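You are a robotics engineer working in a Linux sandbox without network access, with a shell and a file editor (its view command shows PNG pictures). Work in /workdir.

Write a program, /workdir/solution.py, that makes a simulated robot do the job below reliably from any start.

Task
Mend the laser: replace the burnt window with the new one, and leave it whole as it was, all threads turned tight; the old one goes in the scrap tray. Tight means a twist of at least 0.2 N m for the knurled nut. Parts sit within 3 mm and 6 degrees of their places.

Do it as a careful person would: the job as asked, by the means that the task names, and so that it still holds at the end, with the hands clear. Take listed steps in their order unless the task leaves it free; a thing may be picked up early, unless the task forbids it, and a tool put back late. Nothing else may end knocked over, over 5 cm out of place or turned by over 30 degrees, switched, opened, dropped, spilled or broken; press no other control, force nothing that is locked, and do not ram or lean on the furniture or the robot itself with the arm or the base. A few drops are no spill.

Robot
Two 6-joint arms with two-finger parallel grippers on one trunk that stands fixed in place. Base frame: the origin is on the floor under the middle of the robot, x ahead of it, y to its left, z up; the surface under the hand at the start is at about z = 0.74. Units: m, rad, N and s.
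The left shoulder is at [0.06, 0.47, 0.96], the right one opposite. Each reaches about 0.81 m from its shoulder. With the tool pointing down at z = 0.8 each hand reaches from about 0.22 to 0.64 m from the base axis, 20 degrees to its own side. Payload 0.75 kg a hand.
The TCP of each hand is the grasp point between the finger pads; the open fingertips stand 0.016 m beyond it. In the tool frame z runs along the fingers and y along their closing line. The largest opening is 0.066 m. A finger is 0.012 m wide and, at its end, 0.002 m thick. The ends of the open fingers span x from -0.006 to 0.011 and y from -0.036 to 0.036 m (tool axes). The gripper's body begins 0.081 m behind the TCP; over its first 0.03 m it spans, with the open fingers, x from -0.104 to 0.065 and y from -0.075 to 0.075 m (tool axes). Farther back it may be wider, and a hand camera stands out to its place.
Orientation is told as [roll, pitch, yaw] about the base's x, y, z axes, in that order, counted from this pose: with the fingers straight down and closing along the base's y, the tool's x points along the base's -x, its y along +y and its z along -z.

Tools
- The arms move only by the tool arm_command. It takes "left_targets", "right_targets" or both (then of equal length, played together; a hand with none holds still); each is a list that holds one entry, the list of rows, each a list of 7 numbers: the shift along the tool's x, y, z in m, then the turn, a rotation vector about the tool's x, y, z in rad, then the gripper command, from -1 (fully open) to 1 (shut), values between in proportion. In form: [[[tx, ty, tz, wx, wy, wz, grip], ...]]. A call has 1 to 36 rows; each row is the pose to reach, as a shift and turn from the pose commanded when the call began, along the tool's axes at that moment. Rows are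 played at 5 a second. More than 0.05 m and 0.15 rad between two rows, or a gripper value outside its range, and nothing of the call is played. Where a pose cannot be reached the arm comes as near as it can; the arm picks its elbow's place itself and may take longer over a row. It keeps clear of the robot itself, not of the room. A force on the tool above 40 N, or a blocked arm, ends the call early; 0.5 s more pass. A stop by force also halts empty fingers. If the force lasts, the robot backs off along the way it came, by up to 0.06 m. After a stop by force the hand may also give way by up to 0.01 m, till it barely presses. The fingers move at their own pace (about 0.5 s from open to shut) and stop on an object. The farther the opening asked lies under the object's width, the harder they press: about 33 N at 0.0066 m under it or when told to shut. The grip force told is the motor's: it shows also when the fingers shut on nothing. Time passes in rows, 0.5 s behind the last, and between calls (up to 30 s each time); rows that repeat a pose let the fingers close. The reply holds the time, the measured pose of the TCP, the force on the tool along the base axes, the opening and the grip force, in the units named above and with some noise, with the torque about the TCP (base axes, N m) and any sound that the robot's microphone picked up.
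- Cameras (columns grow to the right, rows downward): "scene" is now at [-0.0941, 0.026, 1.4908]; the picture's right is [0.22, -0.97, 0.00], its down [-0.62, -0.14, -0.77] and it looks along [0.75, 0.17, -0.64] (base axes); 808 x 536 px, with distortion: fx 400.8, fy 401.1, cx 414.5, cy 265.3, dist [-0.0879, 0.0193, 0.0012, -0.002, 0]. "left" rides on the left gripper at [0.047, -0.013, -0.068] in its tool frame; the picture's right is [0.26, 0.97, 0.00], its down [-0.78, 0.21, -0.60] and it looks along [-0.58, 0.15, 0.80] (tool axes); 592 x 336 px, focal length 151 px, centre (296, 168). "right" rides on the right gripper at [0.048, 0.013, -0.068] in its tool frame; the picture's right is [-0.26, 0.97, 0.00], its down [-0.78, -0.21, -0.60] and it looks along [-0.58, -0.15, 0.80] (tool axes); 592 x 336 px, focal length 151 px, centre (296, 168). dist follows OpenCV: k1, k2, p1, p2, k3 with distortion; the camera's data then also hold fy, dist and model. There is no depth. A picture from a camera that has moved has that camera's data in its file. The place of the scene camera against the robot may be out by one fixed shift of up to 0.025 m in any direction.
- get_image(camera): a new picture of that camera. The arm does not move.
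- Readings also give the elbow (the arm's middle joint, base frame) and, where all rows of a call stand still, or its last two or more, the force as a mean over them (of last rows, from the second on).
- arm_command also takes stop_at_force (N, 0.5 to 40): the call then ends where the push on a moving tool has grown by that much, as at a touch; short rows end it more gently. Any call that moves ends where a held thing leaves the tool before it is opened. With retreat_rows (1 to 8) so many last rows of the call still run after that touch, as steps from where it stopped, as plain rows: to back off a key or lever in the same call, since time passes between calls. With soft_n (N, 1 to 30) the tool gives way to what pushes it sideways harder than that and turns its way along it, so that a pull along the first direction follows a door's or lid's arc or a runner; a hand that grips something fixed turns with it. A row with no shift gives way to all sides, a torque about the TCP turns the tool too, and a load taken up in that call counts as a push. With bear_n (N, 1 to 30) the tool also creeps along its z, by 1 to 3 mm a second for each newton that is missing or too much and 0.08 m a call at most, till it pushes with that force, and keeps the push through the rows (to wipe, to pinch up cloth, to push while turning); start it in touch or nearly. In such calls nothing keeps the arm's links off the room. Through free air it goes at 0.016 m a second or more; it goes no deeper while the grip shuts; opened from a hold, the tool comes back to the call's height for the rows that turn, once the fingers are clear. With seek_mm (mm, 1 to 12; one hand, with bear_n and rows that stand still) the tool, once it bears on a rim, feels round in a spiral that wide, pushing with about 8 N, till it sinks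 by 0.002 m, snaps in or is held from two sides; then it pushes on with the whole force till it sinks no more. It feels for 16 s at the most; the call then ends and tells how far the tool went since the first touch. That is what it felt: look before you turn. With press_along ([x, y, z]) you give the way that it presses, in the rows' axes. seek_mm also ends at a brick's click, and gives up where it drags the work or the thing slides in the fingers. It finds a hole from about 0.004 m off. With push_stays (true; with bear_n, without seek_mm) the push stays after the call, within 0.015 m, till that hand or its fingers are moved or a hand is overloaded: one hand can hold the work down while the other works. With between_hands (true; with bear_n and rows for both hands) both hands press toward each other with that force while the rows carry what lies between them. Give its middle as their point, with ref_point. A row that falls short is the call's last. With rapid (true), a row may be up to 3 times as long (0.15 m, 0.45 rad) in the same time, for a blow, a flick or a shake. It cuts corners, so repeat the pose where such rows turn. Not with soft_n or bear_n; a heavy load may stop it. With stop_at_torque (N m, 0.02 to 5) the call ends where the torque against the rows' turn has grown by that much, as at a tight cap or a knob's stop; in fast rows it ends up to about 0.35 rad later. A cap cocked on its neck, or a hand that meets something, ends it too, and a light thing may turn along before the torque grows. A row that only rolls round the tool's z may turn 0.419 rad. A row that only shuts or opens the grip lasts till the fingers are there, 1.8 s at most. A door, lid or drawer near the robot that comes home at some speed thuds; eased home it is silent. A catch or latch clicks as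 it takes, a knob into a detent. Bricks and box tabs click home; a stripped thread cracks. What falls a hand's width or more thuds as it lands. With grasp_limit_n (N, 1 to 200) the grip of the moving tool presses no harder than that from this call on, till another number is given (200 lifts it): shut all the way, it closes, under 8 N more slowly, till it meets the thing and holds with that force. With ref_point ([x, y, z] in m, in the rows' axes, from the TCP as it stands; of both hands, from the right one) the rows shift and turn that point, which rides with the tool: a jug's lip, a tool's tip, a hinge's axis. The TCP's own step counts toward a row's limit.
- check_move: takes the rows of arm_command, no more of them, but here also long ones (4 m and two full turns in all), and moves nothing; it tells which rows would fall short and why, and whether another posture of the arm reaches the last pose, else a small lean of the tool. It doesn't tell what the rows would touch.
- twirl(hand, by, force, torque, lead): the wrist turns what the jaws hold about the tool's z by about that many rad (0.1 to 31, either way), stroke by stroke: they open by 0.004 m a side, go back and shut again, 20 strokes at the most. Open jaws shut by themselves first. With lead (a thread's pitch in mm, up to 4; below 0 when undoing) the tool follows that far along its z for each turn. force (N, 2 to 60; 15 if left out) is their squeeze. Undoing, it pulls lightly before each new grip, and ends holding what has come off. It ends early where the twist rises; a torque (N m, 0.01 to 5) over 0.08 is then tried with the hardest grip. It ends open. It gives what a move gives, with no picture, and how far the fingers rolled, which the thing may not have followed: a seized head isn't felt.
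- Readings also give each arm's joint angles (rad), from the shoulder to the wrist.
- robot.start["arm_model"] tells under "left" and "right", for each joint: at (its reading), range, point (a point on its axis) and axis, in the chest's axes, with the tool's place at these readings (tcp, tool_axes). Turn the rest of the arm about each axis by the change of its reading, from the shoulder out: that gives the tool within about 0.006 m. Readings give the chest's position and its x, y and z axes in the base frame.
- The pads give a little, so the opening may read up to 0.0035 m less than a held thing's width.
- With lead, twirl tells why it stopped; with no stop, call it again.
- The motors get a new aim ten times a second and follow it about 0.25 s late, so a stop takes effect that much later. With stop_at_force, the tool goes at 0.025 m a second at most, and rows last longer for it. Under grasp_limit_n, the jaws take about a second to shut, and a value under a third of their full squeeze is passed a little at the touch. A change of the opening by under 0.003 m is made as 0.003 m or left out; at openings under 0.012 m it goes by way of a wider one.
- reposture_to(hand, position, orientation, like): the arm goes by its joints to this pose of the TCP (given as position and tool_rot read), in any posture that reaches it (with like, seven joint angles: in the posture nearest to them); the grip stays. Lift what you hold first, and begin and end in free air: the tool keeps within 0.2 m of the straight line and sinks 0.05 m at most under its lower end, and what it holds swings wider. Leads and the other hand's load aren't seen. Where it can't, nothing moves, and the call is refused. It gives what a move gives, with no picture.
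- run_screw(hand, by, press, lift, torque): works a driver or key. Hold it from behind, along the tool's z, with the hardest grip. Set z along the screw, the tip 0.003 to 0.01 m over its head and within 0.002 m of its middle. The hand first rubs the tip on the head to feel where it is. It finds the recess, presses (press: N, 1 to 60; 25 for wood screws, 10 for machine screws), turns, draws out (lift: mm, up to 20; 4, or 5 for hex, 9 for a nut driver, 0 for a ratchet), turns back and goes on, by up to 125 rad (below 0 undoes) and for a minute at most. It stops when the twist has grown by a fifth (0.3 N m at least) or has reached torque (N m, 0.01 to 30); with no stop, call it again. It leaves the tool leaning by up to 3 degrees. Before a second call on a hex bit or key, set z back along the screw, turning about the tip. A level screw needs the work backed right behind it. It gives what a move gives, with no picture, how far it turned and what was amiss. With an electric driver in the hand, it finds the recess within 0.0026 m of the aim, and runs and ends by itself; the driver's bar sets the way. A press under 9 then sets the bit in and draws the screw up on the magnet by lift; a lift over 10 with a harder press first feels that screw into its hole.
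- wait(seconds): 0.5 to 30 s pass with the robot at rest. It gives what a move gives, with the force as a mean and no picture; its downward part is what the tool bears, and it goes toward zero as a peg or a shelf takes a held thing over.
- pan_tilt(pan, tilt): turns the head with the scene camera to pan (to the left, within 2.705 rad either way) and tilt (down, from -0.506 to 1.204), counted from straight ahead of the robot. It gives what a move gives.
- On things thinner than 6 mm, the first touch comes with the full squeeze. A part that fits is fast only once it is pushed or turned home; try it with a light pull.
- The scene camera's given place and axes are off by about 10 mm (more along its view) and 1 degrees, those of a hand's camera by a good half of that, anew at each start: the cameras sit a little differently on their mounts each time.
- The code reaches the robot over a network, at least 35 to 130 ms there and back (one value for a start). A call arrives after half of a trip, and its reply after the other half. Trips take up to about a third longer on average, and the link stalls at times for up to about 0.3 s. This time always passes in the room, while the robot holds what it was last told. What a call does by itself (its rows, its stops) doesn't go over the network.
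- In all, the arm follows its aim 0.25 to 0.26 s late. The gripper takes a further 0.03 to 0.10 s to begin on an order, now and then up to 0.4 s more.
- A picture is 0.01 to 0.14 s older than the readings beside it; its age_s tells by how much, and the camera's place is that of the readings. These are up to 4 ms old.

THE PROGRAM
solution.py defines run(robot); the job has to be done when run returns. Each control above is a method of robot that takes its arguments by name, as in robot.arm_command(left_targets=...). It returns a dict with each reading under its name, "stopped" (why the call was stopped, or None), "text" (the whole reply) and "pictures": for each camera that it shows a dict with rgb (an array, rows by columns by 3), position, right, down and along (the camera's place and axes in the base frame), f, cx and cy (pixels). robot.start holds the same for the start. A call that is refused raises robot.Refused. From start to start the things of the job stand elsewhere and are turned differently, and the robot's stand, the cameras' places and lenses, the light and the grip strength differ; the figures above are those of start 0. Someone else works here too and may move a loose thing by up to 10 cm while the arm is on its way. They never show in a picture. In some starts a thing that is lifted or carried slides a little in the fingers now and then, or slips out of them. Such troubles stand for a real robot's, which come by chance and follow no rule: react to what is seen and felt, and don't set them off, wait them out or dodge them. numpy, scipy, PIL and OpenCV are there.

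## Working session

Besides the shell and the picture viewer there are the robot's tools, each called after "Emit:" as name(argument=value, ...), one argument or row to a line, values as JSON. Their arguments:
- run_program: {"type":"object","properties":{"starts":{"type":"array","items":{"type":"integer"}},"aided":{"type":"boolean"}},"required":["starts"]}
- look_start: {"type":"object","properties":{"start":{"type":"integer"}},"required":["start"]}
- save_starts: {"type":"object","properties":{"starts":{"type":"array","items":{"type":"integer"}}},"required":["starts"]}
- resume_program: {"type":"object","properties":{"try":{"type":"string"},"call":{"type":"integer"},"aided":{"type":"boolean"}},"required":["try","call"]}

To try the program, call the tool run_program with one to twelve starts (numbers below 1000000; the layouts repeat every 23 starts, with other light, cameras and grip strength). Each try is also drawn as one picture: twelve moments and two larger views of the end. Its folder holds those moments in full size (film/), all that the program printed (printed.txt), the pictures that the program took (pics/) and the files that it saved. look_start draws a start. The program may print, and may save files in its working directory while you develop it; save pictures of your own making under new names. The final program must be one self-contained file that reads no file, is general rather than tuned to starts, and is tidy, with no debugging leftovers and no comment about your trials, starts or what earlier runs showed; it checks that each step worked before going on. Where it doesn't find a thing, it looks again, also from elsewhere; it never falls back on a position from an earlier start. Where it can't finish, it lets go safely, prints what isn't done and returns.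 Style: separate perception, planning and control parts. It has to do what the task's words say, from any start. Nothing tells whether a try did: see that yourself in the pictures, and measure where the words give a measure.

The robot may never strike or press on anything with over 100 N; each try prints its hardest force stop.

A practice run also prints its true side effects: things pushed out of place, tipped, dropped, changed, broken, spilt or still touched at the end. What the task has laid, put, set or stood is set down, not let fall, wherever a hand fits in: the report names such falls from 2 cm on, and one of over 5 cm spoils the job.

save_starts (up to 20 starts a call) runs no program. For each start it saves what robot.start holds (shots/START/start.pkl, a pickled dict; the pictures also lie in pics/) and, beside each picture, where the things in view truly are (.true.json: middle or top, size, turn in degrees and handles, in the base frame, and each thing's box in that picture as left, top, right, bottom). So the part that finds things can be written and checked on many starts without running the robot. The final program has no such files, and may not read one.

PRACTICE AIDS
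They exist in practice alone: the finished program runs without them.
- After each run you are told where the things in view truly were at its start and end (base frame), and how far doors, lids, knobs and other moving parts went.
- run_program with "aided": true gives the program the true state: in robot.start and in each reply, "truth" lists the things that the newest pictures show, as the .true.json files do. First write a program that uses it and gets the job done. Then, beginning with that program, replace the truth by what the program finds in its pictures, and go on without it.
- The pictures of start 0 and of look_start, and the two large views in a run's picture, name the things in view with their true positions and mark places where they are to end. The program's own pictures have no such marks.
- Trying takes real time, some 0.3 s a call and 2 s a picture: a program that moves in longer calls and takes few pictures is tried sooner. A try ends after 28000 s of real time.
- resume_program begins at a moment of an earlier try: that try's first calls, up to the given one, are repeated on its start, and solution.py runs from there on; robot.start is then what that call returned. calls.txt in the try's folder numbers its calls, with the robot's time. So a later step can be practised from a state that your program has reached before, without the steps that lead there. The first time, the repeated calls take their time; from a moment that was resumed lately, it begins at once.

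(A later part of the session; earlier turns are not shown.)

Emit:
run_program(
  starts=[516,517,518,519,520,521,522,523,524,525,526,527],
)

```text
start 516: the program ran to its end; ended at 1545 s after 842 calls; force stops 0; side effects: none; picture: runs/078_start516/film.png
truly, at the start (base frame, m): new window middle [0.327, -0.259, 0.75], turned -55.0 degrees; air jet block middle [0.443, 0.01, 0.84], turned -90.0 degrees; copper nozzle middle [0.443, 0.01, 0.865], turned -90.0 degrees; knurled nut middle [0.443, 0.058, 0.868], turned -90.0 degrees; knurled nut middle [0.443, -0.038, 0.868], turned -90.0 degrees; burnt window middle [0.443, 0.01, 0.826], turned -90.0 degrees; scrap tray top [0.448, 0.28, 0.744], turned -90.0 degrees; scrap tray middle [0.448, 0.28, 0.755], turned -90.0 degrees; clean pad middle [0.356, -0.203, 0.742], turned -103.0 degrees
truly, at the end (base frame, m): new window middle [0.443, 0.01, 0.826], turned -90.0 degrees; air jet block middle [0.444, 0.009, 0.84], turned -90.0 degrees; copper nozzle middle [0.444, 0.009, 0.865], turned -90.0 degrees; knurled nut middle [0.443, 0.058, 0.868], turned 13.0 degrees; knurled nut middle [0.443, -0.038, 0.868], turned 27.0 degrees; burnt window middle [0.451, 0.282, 0.75], turned -90.0 degrees; scrap tray top [0.448, 0.28, 0.744], turned -90.0 degrees; scrap tray middle [0.448, 0.28, 0.755], turned -90.0 degrees; clean pad middle [0.356, -0.203, 0.742], turned -103.0 degrees
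Could not yet put on the new window: the new window is not where it was.
The left nut is tight at 0.44 N m.
The right nut is tight at 0.46 N m.
The laser is mended, and the burnt window lies in the scrap tray.

start 517: the program ran to its end; ended at 1312 s after 723 calls; force stops 0; side effects: none; picture: runs/078_start517/film.png
truly, at the start (base frame, m): new window middle [0.389, -0.183, 0.75], turned -59.0 degrees; air jet block middle [0.443, 0.01, 0.84], turned -90.0 degrees; copper nozzle middle [0.443, 0.01, 0.865], turned -90.0 degrees; knurled nut middle [0.443, 0.058, 0.868], turned -90.0 degrees; knurled nut middle [0.443, -0.038, 0.868], turned -90.0 degrees; burnt window middle [0.443, 0.01, 0.826], turned -90.0 degrees; scrap tray top [0.448, 0.28, 0.744], turned -90.0 degrees; scrap tray middle [0.448, 0.28, 0.755], turned -90.0 degrees; clean pad middle [0.333, -0.21, 0.742], turned -111.0 degrees
truly, at the end (base frame, m): new window middle [0.444, 0.01, 0.826], turned -90.0 degrees; air jet block middle [0.444, 0.01, 0.84], turned -90.0 degrees; copper nozzle middle [0.444, 0.009, 0.865], turned -90.0 degrees; knurled nut middle [0.443, 0.058, 0.868], turned 26.0 degrees; knurled nut middle [0.443, -0.038, 0.868], turned 26.0 degrees; burnt window middle [0.451, 0.28, 0.75], turned -91.0 degrees; scrap tray top [0.448, 0.28, 0.744], turned -90.0 degrees; scrap tray middle [0.448, 0.28, 0.755], turned -90.0 degrees; clean pad middle [0.332, -0.21, 0.742], turned -111.0 degrees
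The left nut is tight at 0.45 N m.
The right nut is tight at 0.48 N m.
The laser is mended, and the burnt window lies in the scrap tray.

start 518: the program ran to its end; ended at 1325 s after 727 calls; force stops 0; side effects: none; picture: runs/078_start518/film.png
truly, at the start (base frame, m): new window middle [0.542, -0.178, 0.75], turned -111.0 degrees; air jet block middle [0.443, 0.01, 0.84], turned -90.0 degrees; copper nozzle middle [0.443, 0.01, 0.865], turned -90.0 degrees; knurled nut middle [0.443, 0.058, 0.868], turned -90.0 degrees; knurled nut middle [0.443, -0.038, 0.868], turned -90.0 degrees; burnt window middle [0.443, 0.01, 0.826], turned -90.0 degrees; scrap tray top [0.448, 0.28, 0.744], turned -90.0 degrees; scrap tray middle [0.448, 0.28, 0.755], turned -90.0 degrees; clean pad middle [0.533, -0.239, 0.742], turned -77.0 degrees
truly, at the end (base frame, m): new window middle [0.443, 0.009, 0.826], turned -90.0 degrees; air jet block middle [0.443, 0.01, 0.84], turned -90.0 degrees; copper nozzle middle [0.444, 0.009, 0.865], turned -90.0 degrees; knurled nut middle [0.443, 0.058, 0.868], turned 27.0 degrees; knurled nut middle [0.443, -0.038, 0.868], turned 31.0 degrees; burnt window middle [0.452, 0.281, 0.75], turned -90.0 degrees; scrap tray top [0.448, 0.28, 0.744], turned -90.0 degrees; scrap tray middle [0.448, 0.28, 0.755], turned -90.0 degrees; clean pad middle [0.533, -0.239, 0.742], turned -77.0 degrees
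The left nut is tight at 0.47 N m.
The right nut is tight at 0.44 N m.
The laser is mended, and the burnt window lies in the scrap tray.

start 519: the program ran to its end; ended at 1354 s after 762 calls; force stops 0; side effects: none; picture: runs/078_start519/film.png
truly, at the start (base frame, m): new window middle [0.403, -0.287, 0.75], turned 90.0 degrees; air jet block middle [0.443, 0.01, 0.84], turned -90.0 degrees; copper nozzle middle [0.443, 0.01, 0.865], turned -90.0 degrees; knurled nut middle [0.443, 0.058, 0.868], turned -90.0 degrees; knurled nut middle [0.443, -0.038, 0.868], turned -90.0 degrees; burnt window middle [0.443, 0.01, 0.826], turned -90.0 degrees; scrap tray top [0.448, 0.28, 0.744], turned -90.0 degrees; clean pad middle [0.362, -0.259, 0.742], turned -77.0 degrees; scrap tray middle [0.448, 0.28, 0.755], turned -90.0 degrees; leaflet middle [0.697, -0.018, 0.873], turned -74.0 degrees
truly, at the end (base frame, m): new window middle [0.444, 0.01, 0.826], turned 90.0 degrees; air jet block middle [0.444, 0.009, 0.84], turned -90.0 degrees; copper nozzle middle [0.443, 0.009, 0.865], turned -90.0 degrees; knurled nut middle [0.443, 0.058, 0.868], turned 28.0 degrees; knurled nut middle [0.443, -0.038, 0.868], turned 26.0 degrees; burnt window middle [0.451, 0.28, 0.75], turned -90.0 degrees; scrap tray top [0.448, 0.28, 0.744], turned -90.0 degrees; clean pad middle [0.362, -0.259, 0.742], turned -77.0 degrees; scrap tray middle [0.448, 0.28, 0.755], turned -90.0 degrees
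The left nut is tight at 0.44 N m.
The right nut is tight at 0.50 N m.
The laser is mended, and the burnt window lies in the scrap tray.

start 520: the program ran to its end; ended at 2234 s after 1134 calls; force stops 0; side effects: none; picture: runs/078_start520/film.png
truly, at the start (base frame, m): new window middle [0.549, -0.061, 0.749], turned -98.0 degrees; air jet block middle [0.493, 0.11, 0.84], turned -90.0 degrees; copper nozzle middle [0.493, 0.11, 0.865], turned -90.0 degrees; knurled nut middle [0.493, 0.158, 0.868], turned -90.0 degrees; knurled nut middle [0.493, 0.062, 0.868], turned -90.0 degrees; burnt window middle [0.493, 0.11, 0.826], turned -90.0 degrees; scrap tray top [0.498, 0.38, 0.744], turned -90.0 degrees; scrap tray middle [0.498, 0.38, 0.755], turned -90.0 degrees; clean pad middle [0.487, -0.13, 0.742], turned -92.0 degrees
truly, at the end (base frame, m): new window middle [0.494, 0.109, 0.826], turned -90.0 degrees; air jet block middle [0.494, 0.109, 0.84], turned -90.0 degrees; copper nozzle middle [0.494, 0.109, 0.865], turned -90.0 degrees; knurled nut middle [0.493, 0.158, 0.868], turned -171.0 degrees; knurled nut middle [0.493, 0.062, 0.868], turned 59.0 degrees; burnt window middle [0.5, 0.383, 0.75], turned -89.0 degrees; scrap tray top [0.498, 0.38, 0.744], turned -90.0 degrees; scrap tray middle [0.498, 0.38, 0.755], turned -90.0 degrees
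Could not yet screw the left nut tight: the left nut is not where it was.
Could not yet screw the left nut tight: the left arm did not get through.
Could not yet screw the left nut tight: the left arm did not get through.
The left nut is tight at 0.49 N m.
The right nut is tight at 0.45 N m.
The laser is mended, and the burnt window lies in the scrap tray.

start 521: the program ran to its end; ended at 1824 s after 996 calls; force stops 0; side effects: none; picture: runs/078_start521/film.png
truly, at the start (base frame, m): new window middle [0.423, -0.187, 0.749], turned 14.0 degrees; air jet block middle [0.443, 0.01, 0.84], turned -90.0 degrees; copper nozzle middle [0.443, 0.01, 0.865], turned -90.0 degrees; knurled nut middle [0.443, 0.058, 0.868], turned -90.0 degrees; knurled nut middle [0.443, -0.038, 0.868], turned -90.0 degrees; burnt window middle [0.443, 0.01, 0.826], turned -90.0 degrees; scrap tray top [0.448, 0.28, 0.744], turned -90.0 degrees; clean pad middle [0.394, -0.285, 0.742], turned -125.0 degrees; scrap tray middle [0.448, 0.28, 0.755], turned -90.0 degrees; leaflet middle [0.698, -0.043, 0.873], turned -80.0 degrees
truly, at the end (base frame, m): new window middle [0.444, 0.01, 0.826], turned 90.0 degrees; air jet block middle [0.444, 0.009, 0.84], turned -90.0 degrees; copper nozzle middle [0.444, 0.009, 0.865], turned 90.0 degrees; knurled nut middle [0.443, 0.058, 0.868], turned 27.0 degrees; knurled nut middle [0.443, -0.038, 0.868], turned -117.0 degrees; burnt window middle [0.451, 0.279, 0.75], turned -90.0 degrees; scrap tray top [0.448, 0.28, 0.744], turned -90.0 degrees; clean pad middle [0.394, -0.285, 0.742], turned -125.0 degrees; scrap tray middle [0.448, 0.28, 0.755], turned -90.0 degrees
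Could not yet take off the nozzle: it slipped out of the fingers.
Could not yet take off the nozzle: it slipped out of the fingers.
Could not yet put on the nozzle: it slipped out of the fingers.
The left nut is tight at 0.46 N m.
The right nut is tight at 0.45 N m.
The laser is mended, and the burnt window lies in the scrap tray.

start 522: the program ran to its end; ended at 1335 s after 781 calls; force stops 0; side effects: none; picture: runs/078_start522/film.png
truly, at the start (base frame, m): new window middle [0.305, -0.217, 0.746], turned -38.0 degrees; air jet block middle [0.443, 0.01, 0.84], turned -90.0 degrees; copper nozzle middle [0.443, 0.01, 0.865], turned -90.0 degrees; knurled nut middle [0.443, 0.058, 0.868], turned -90.0 degrees; knurled nut middle [0.443, -0.038, 0.868], turned -90.0 degrees; burnt window middle [0.443, 0.01, 0.826], turned -90.0 degrees; scrap tray top [0.448, 0.28, 0.744], turned -90.0 degrees; clean pad middle [0.428, -0.24, 0.742], turned -90.0 degrees; scrap tray middle [0.448, 0.28, 0.755], turned -90.0 degrees
truly, at the end (base frame, m): new window middle [0.444, 0.009, 0.826], turned -90.0 degrees; air jet block middle [0.444, 0.009, 0.84], turned -90.0 degrees; copper nozzle middle [0.444, 0.009, 0.865], turned -90.0 degrees; knurled nut middle [0.443, 0.058, 0.868], turned -95.0 degrees; knurled nut middle [0.443, -0.038, 0.868], turned 30.0 degrees; burnt window middle [0.451, 0.283, 0.75], turned -89.0 degrees; scrap tray top [0.448, 0.28, 0.744], turned -90.0 degrees; scrap tray middle [0.448, 0.28, 0.755], turned -90.0 degrees; clean pad middle [0.428, -0.24, 0.742], turned -90.0 degrees
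The left nut is tight at 0.47 N m.
The right nut is tight at 0.43 N m.
The laser is mended, and the burnt window lies in the scrap tray.

start 523: the program ran to its end; ended at 1372 s after 766 calls; force stops 0; side effects: none; picture: runs/078_start523/film.png
truly, at the start (base frame, m): new window middle [0.321, -0.063, 0.75], turned 114.0 degrees; air jet block middle [0.443, 0.01, 0.84], turned -90.0 degrees; copper nozzle middle [0.443, 0.01, 0.865], turned -90.0 degrees; knurled nut middle [0.443, 0.058, 0.868], turned -90.0 degrees; knurled nut middle [0.443, -0.038, 0.868], turned -90.0 degrees; burnt window middle [0.443, 0.01, 0.826], turned -90.0 degrees; scrap tray top [0.448, 0.28, 0.744], turned -90.0 degrees; clean pad middle [0.321, -0.112, 0.742], turned -89.0 degrees; scrap tray middle [0.448, 0.28, 0.755], turned -90.0 degrees
truly, at the end (base frame, m): new window middle [0.443, 0.009, 0.826], turned 90.0 degrees; air jet block middle [0.443, 0.009, 0.84], turned -90.0 degrees; copper nozzle middle [0.444, 0.009, 0.865], turned -90.0 degrees; knurled nut middle [0.443, 0.058, 0.868], turned 25.0 degrees; knurled nut middle [0.443, -0.038, 0.868], turned 29.0 degrees; burnt window middle [0.45, 0.277, 0.75], turned -90.0 degrees; scrap tray top [0.447, 0.281, 0.744], turned -90.0 degrees; scrap tray middle [0.447, 0.281, 0.755], turned -90.0 degrees
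Could not yet put on the nozzle: the nozzle does not sit right.
The left nut is tight at 0.44 N m.
The right nut is tight at 0.44 N m.
The laser is mended, and the burnt window lies in the scrap tray.

start 524: the program ran to its end; ended at 1400 s after 771 calls; force stops 0; side effects: none; picture: runs/078_start524/film.png
truly, at the start (base frame, m): new window middle [0.302, -0.156, 0.746], turned -136.0 degrees; air jet block middle [0.443, 0.01, 0.84], turned -90.0 degrees; copper nozzle middle [0.443, 0.01, 0.865], turned -90.0 degrees; knurled nut middle [0.443, 0.058, 0.868], turned -90.0 degrees; knurled nut middle [0.443, -0.038, 0.868], turned -90.0 degrees; burnt window middle [0.443, 0.01, 0.826], turned -90.0 degrees; scrap tray top [0.448, 0.28, 0.744], turned -90.0 degrees; clean pad middle [0.428, -0.24, 0.742], turned -90.0 degrees; scrap tray middle [0.448, 0.28, 0.755], turned -90.0 degrees
truly, at the end (base frame, m): new window middle [0.443, 0.009, 0.826], turned 90.0 degrees; air jet block middle [0.443, 0.009, 0.84], turned -90.0 degrees; copper nozzle middle [0.444, 0.009, 0.865], turned -90.0 degrees; knurled nut middle [0.443, 0.058, 0.868], turned 28.0 degrees; knurled nut middle [0.443, -0.038, 0.868], turned -153.0 degrees; burnt window middle [0.45, 0.281, 0.75], turned -90.0 degrees; scrap tray top [0.448, 0.28, 0.744], turned -90.0 degrees; scrap tray middle [0.448, 0.28, 0.755], turned -90.0 degrees; clean pad middle [0.428, -0.24, 0.742], turned -90.0 degrees
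The left nut is tight at 0.46 N m.
The right nut is tight at 0.45 N m.
The laser is mended, and the burnt window lies in the scrap tray.

start 525: the program ran to its end; ended at 1377 s after 758 calls; force stops 0; side effects: none; picture: runs/078_start525/film.png
truly, at the start (base frame, m): new window middle [0.292, -0.016, 0.746], turned -58.0 degrees; air jet block middle [0.443, 0.01, 0.84], turned -90.0 degrees; copper nozzle middle [0.443, 0.01, 0.865], turned -90.0 degrees; knurled nut middle [0.443, 0.058, 0.868], turned -90.0 degrees; knurled nut middle [0.443, -0.038, 0.868], turned -90.0 degrees; burnt window middle [0.443, 0.01, 0.826], turned -90.0 degrees; scrap tray top [0.448, 0.28, 0.744], turned -90.0 degrees; scrap tray middle [0.448, 0.28, 0.755], turned -90.0 degrees; clean pad middle [0.428, -0.24, 0.742], turned -90.0 degrees
truly, at the end (base frame, m): new window middle [0.444, 0.009, 0.826], turned 90.0 degrees; air jet block middle [0.444, 0.009, 0.84], turned -90.0 degrees; copper nozzle middle [0.444, 0.01, 0.865], turned -90.0 degrees; knurled nut middle [0.443, 0.058, 0.868], turned 28.0 degrees; knurled nut middle [0.443, -0.038, 0.868], turned 28.0 degrees; burnt window middle [0.449, 0.281, 0.75], turned -90.0 degrees; scrap tray top [0.448, 0.28, 0.744], turned -90.0 degrees; scrap tray middle [0.448, 0.28, 0.755], turned -90.0 degrees; clean pad middle [0.428, -0.24, 0.742], turned -90.0 degrees
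Could not yet put on the nozzle: it slipped out of the fingers.
The left nut is tight at 0.45 N m.
The right nut is tight at 0.44 N m.
The laser is mended, and the burnt window lies in the scrap tray.

start 526: the program ran to its end; ended at 1234 s after 672 calls; force stops 0; side effects: none; picture: runs/078_start526/film.png
truly, at the start (base frame, m): new window middle [0.312, -0.013, 0.746], turned -138.0 degrees; air jet block middle [0.443, 0.11, 0.84], turned -90.0 degrees; copper nozzle middle [0.443, 0.11, 0.865], turned -90.0 degrees; knurled nut middle [0.443, 0.158, 0.868], turned -90.0 degrees; knurled nut middle [0.443, 0.062, 0.868], turned -90.0 degrees; burnt window middle [0.443, 0.11, 0.826], turned -90.0 degrees; scrap tray top [0.448, 0.38, 0.744], turned -90.0 degrees; clean pad middle [0.428, -0.14, 0.742], turned -90.0 degrees; scrap tray middle [0.448, 0.38, 0.755], turned -90.0 degrees; leaflet middle [0.684, -0.012, 0.873], turned -92.0 degrees
truly, at the end (base frame, m): new window middle [0.444, 0.109, 0.826], turned 90.0 degrees; air jet block middle [0.444, 0.109, 0.84], turned -90.0 degrees; copper nozzle middle [0.444, 0.109, 0.865], turned -90.0 degrees; knurled nut middle [0.443, 0.158, 0.868], turned 34.0 degrees; knurled nut middle [0.443, 0.062, 0.868], turned 13.0 degrees; burnt window middle [0.451, 0.381, 0.75], turned -90.0 degrees; scrap tray top [0.448, 0.38, 0.744], turned -90.0 degrees; scrap tray middle [0.448, 0.38, 0.755], turned -90.0 degrees
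The left nut is tight at 0.45 N m.
The right nut is tight at 0.46 N m.
The laser is mended, and the burnt window lies in the scrap tray.

start 527: the program ran to its end; ended at 1236 s after 663 calls; force stops 0; side effects: none; picture: runs/078_start527/film.png
truly, at the start (base frame, m): new window middle [0.333, -0.001, 0.75], turned -123.0 degrees; air jet block middle [0.493, 0.11, 0.84], turned -90.0 degrees; copper nozzle middle [0.493, 0.11, 0.865], turned -90.0 degrees; knurled nut middle [0.493, 0.158, 0.868], turned -90.0 degrees; knurled nut middle [0.493, 0.062, 0.868], turned -90.0 degrees; burnt window middle [0.493, 0.11, 0.826], turned -90.0 degrees; scrap tray top [0.498, 0.38, 0.744], turned -90.0 degrees; clean pad middle [0.337, -0.055, 0.742], turned -94.0 degrees; scrap tray middle [0.498, 0.38, 0.755], turned -90.0 degrees
truly, at the end (base frame, m): new window middle [0.494, 0.109, 0.826], turned -90.0 degrees; air jet block middle [0.494, 0.109, 0.84], turned -90.0 degrees; copper nozzle middle [0.494, 0.109, 0.865], turned -90.0 degrees; knurled nut middle [0.493, 0.158, 0.868], turned 10.0 degrees; knurled nut middle [0.493, 0.062, 0.868], turned 57.0 degrees; burnt window middle [0.501, 0.382, 0.75], turned -90.0 degrees; scrap tray top [0.498, 0.38, 0.744], turned -90.0 degrees; scrap tray middle [0.498, 0.38, 0.755], turned -90.0 degrees
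The left nut is tight at 0.43 N m.
The right nut is tight at 0.43 N m.
The laser is mended, and the burnt window lies in the scrap tray.
```

View /workdir/runs/078_start521/film.png

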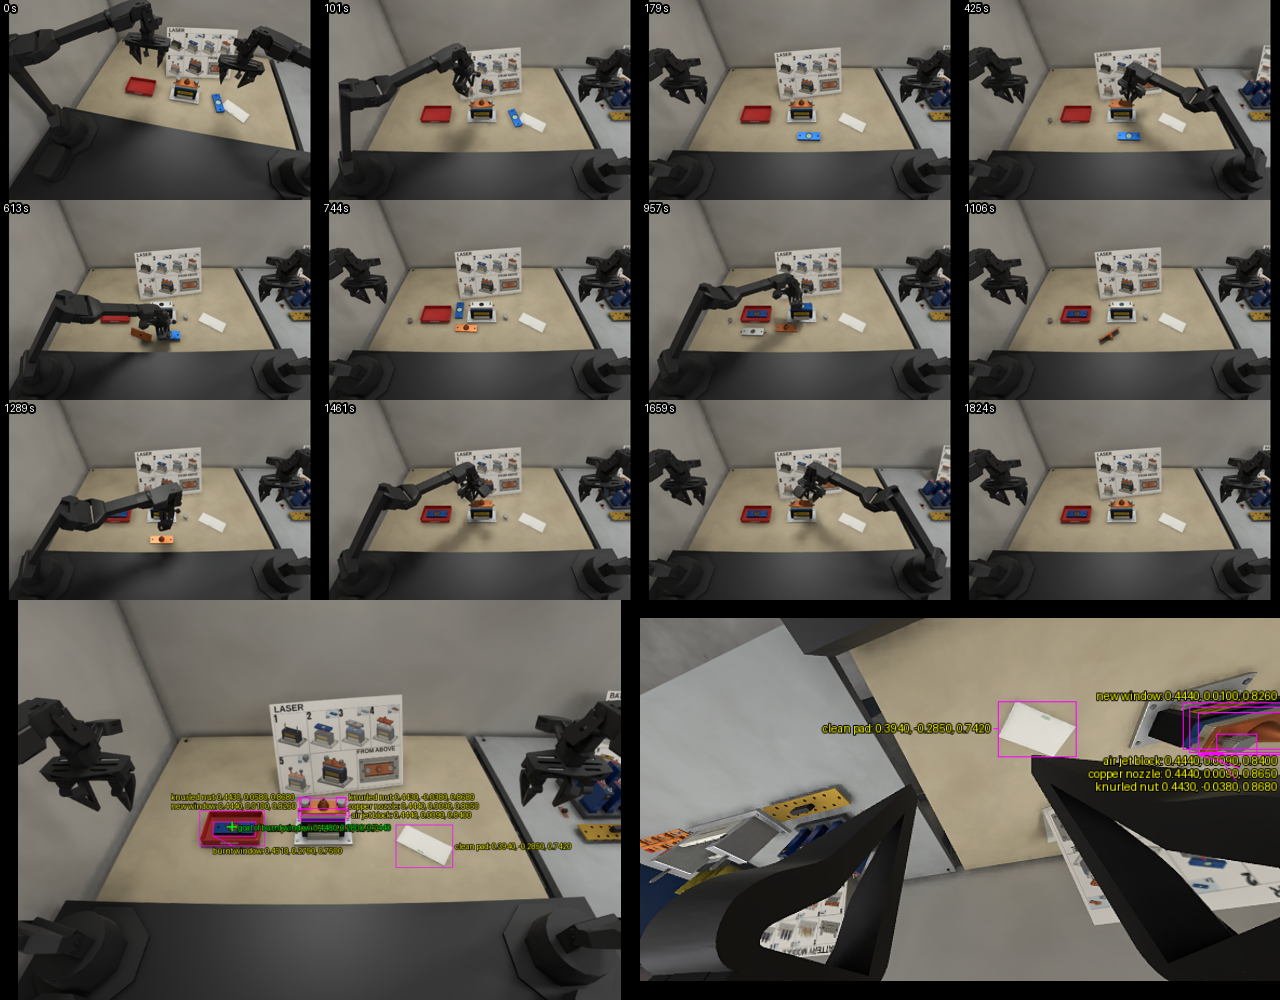

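View /workdir/runs/078_start520/film.png

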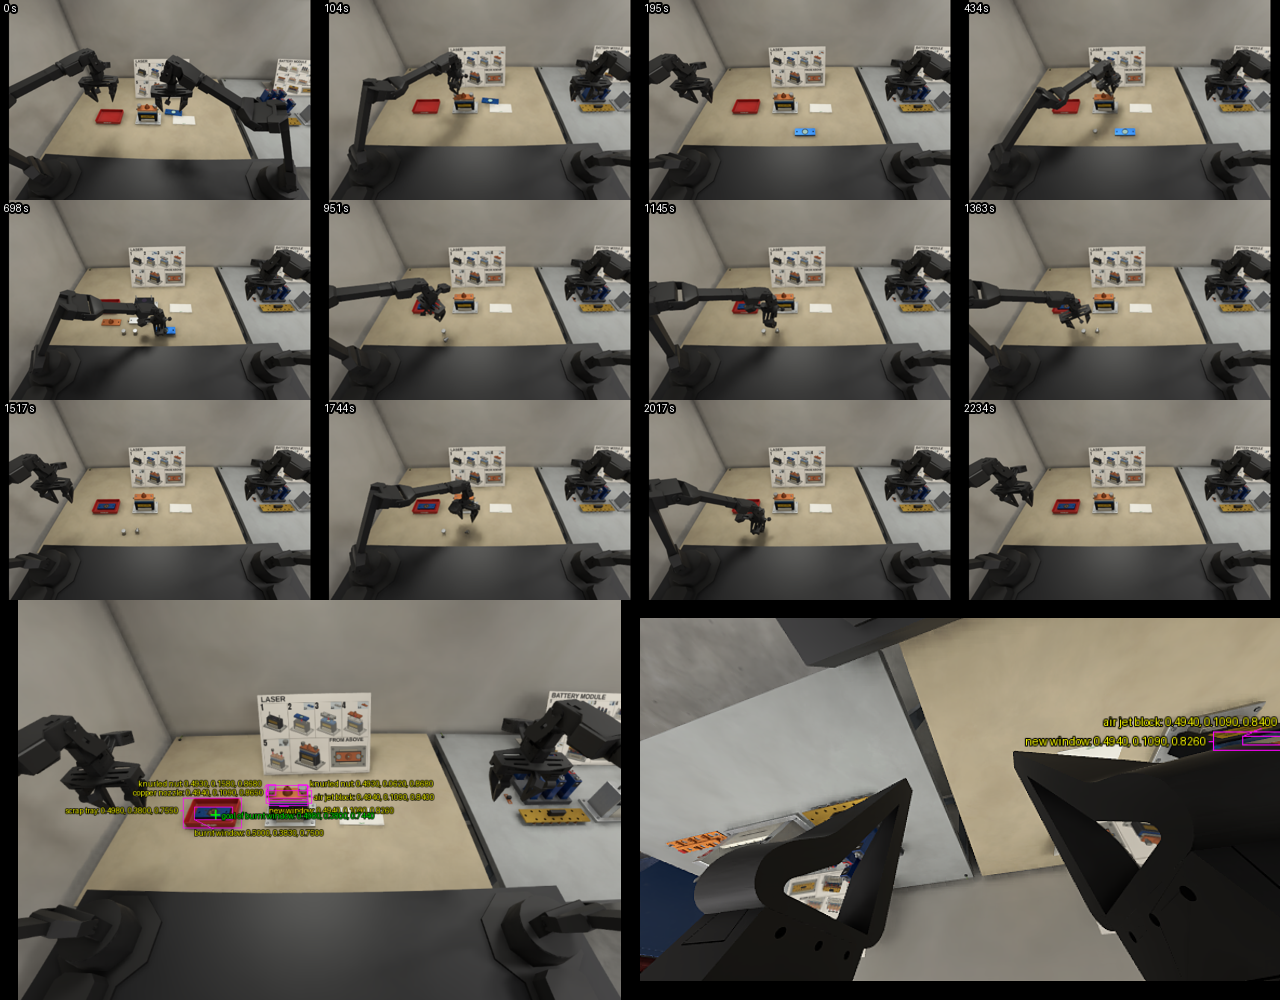

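```bash
cd /workdir; cmp solution.py dev/solution_078.py && cmp solution.py runs/078_start527/solution.py && echo same; grep -n -i -E "open\(|pickle|truth|import |debug|trial|\bstart[ _]?[0-9]|earlier run|TODO|time\.sleep|print\(" solution.py; sed -n 1,40p solution.py; grep -h -i -E "fell|fall|drop|thud" runs/078_start*/printed.txt runs/078_start*/calls.txt | head
```

```text
same
9:import itertools
10:from collections import namedtuple
11:from contextlib import suppress
12:from functools import lru_cache
14:import cv2
15:import numpy as np
16:from scipy.spatial import ConvexHull
17:from scipy.spatial.transform import Rotation
2233:            print("The laser is mended, and the burnt window lies in the scrap tray.")
2235:            print(f"Stopped: {trouble}. Not done: " + "; ".join(step[0] for step in self.steps) + ".")
2489:        print(f"The {nut.name} is tight at {twist:.2f} N m.")
2508:                print(f"Could not yet {name}: {trouble}.")
2544:                print(f"While clearing away: {trouble}.")
"""Replaces the burnt window of the laser.

The nuts, the nozzle and the air jet block come off and are parked on the
table, the burnt window goes into the scrap tray, and the laser is put together
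again on the new window. The file holds, in this order: geometry, the shapes of
the things, perception, planning, control and the job itself.
"""

import itertools
from collections import namedtuple
from contextlib import suppress
from functools import lru_cache

import cv2
import numpy as np
from scipy.spatial import ConvexHull
from scipy.spatial.transform import Rotation

MM = 0.001
DEG = np.pi / 180
UP = np.array([0.0, 0.0, 1.0])
TOOL_DOWN = np.diag([-1.0, 1.0, -1.0])
HALF_TURN = np.diag([-1.0, -1.0, 1.0, 1.0])


class Trouble(Exception):
    """A step did not work out."""


class Blocked(Trouble):
    """An arm was stopped on its way."""


class Slipped(Trouble):
    """The held thing has left the fingers."""


# ======================================================================
# Geometry
# ======================================================================
```

```bash
cd /workdir && sed -n 1,3p runs/078_start520/calls.txt | cut -c1-250; grep -n -i -E "stop|block|sound|short|refus" runs/078_start520/calls.txt | cut -c1-260 | head -20; echo ---; grep -n -i -E "stop|block|sound|left the|refus" runs/078_start52[135]/calls.txt | cut -c1-240 | head -30; grep -n -B12 -A3 "did not get through" dev/src/f_arm.py; ls runs/078_start520/pics | grep scene.png | tr '\n' ' '
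```

```text
1 0.8 s reposture_to
2 4.0 s arm_command
3 4.7 s reposture_to
---
96-            batch, rows = rows[:count], rows[count:]
97-            back = inverse(self.chain.tool(self.order)[0])
98-            steps = [(back @ self.chain.tool(order)[0], grip) for order, grip in batch]
99-            targets = [[float(v) for v in (*T[:3, 3], *turn_of(T[:3, :3]), grip)] for T, grip in steps]
100-            reply = self.robot.arm_command(**{f"{self.side}_targets": [targets]}, **options)
101-            self._note(reply)
102-            self.order, self.grip = batch[-1]
103-            if reply["stopped"] or "out of reach" in reply["text"]:
104-                self.order = self.aim = self.angles
105-                if "left the tool" in (reply["stopped"] or ""):
106-                    raise Slipped("it slipped out of the fingers")
107-                if "stop_at_torque" not in options or "torque" not in (reply["stopped"] or ""):
108:                    raise Blocked(f"the {self.side} arm did not get through")
109-                return False
110-        return True
111-
000_scene.png 015_scene.png 067_scene.png 068_scene.png 1064_scene.png 113_scene.png 114_scene.png 1190_scene.png 1191_scene.png 203_scene.png 317_scene.png 349_scene.png 427_scene.png 469_scene.png 517_scene.png 562_scene.png 563_scene.png 603_scene.png 604_scene.png 642_scene.png 683_scene.png 684_scene.png 724_scene.png 725_scene.png 773_scene.png 774_scene.png 814_scene.png 815_scene.png 872_scene.png 953_scene.png 
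```

```bash
cd /workdir && python3 - <<'EOF'
from PIL import Image, ImageDraw
D='runs/078_start520/pics/'
ns=[349,469,517,563,604,684,774,872]
W=Image.new('RGB',(4*420,2*330))
for i,n in enumerate(ns):
    im=Image.open(D+f'{n:03d}_scene.png').convert('RGB').crop((230,230,440,395)).resize((420,330),Image.LANCZOS)
    ImageDraw.Draw(im).text((4,4),str(n),fill='yellow'); W.paste(im,(i%4*420,i//4*330))
W.save('/tmp/s520.png')
EOF
```

```text
(no output)
```

View /tmp/s520.png

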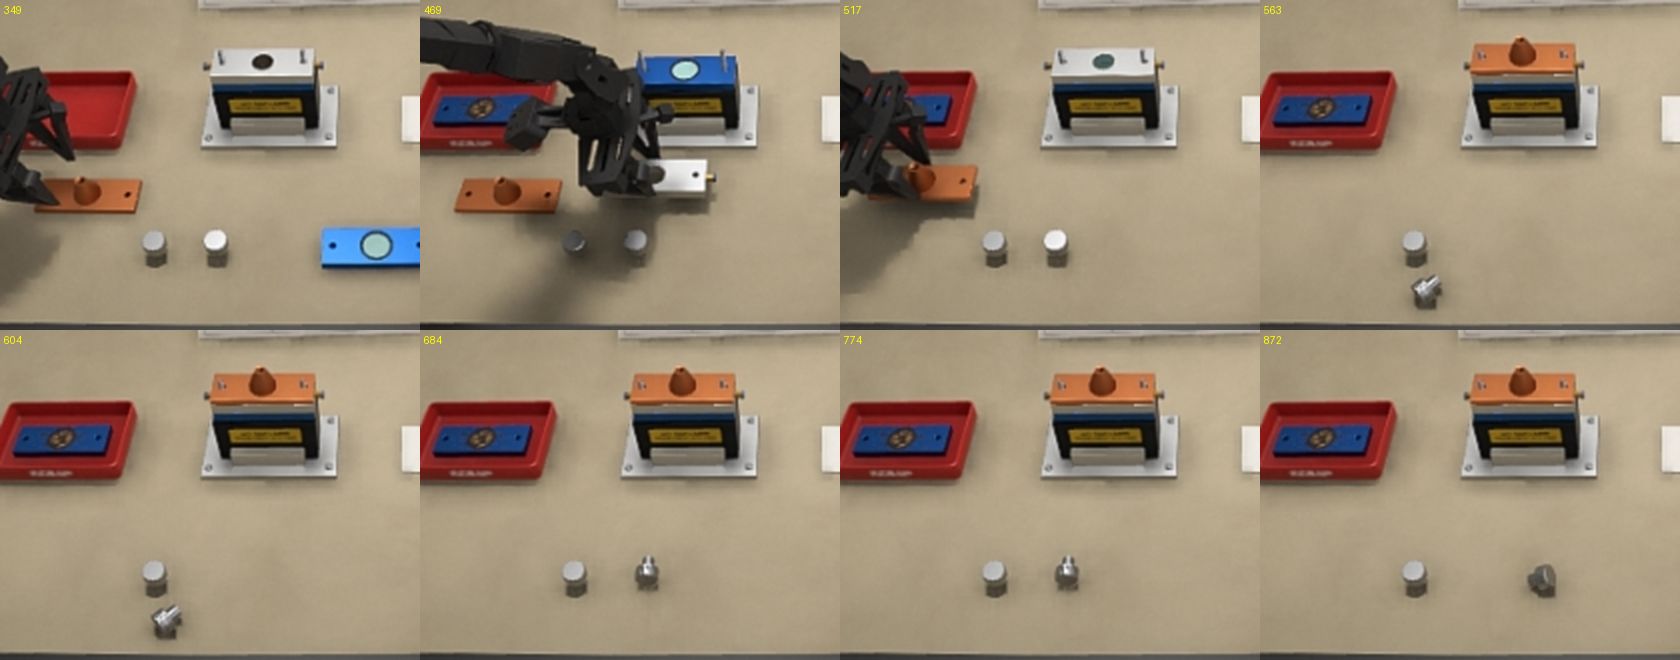

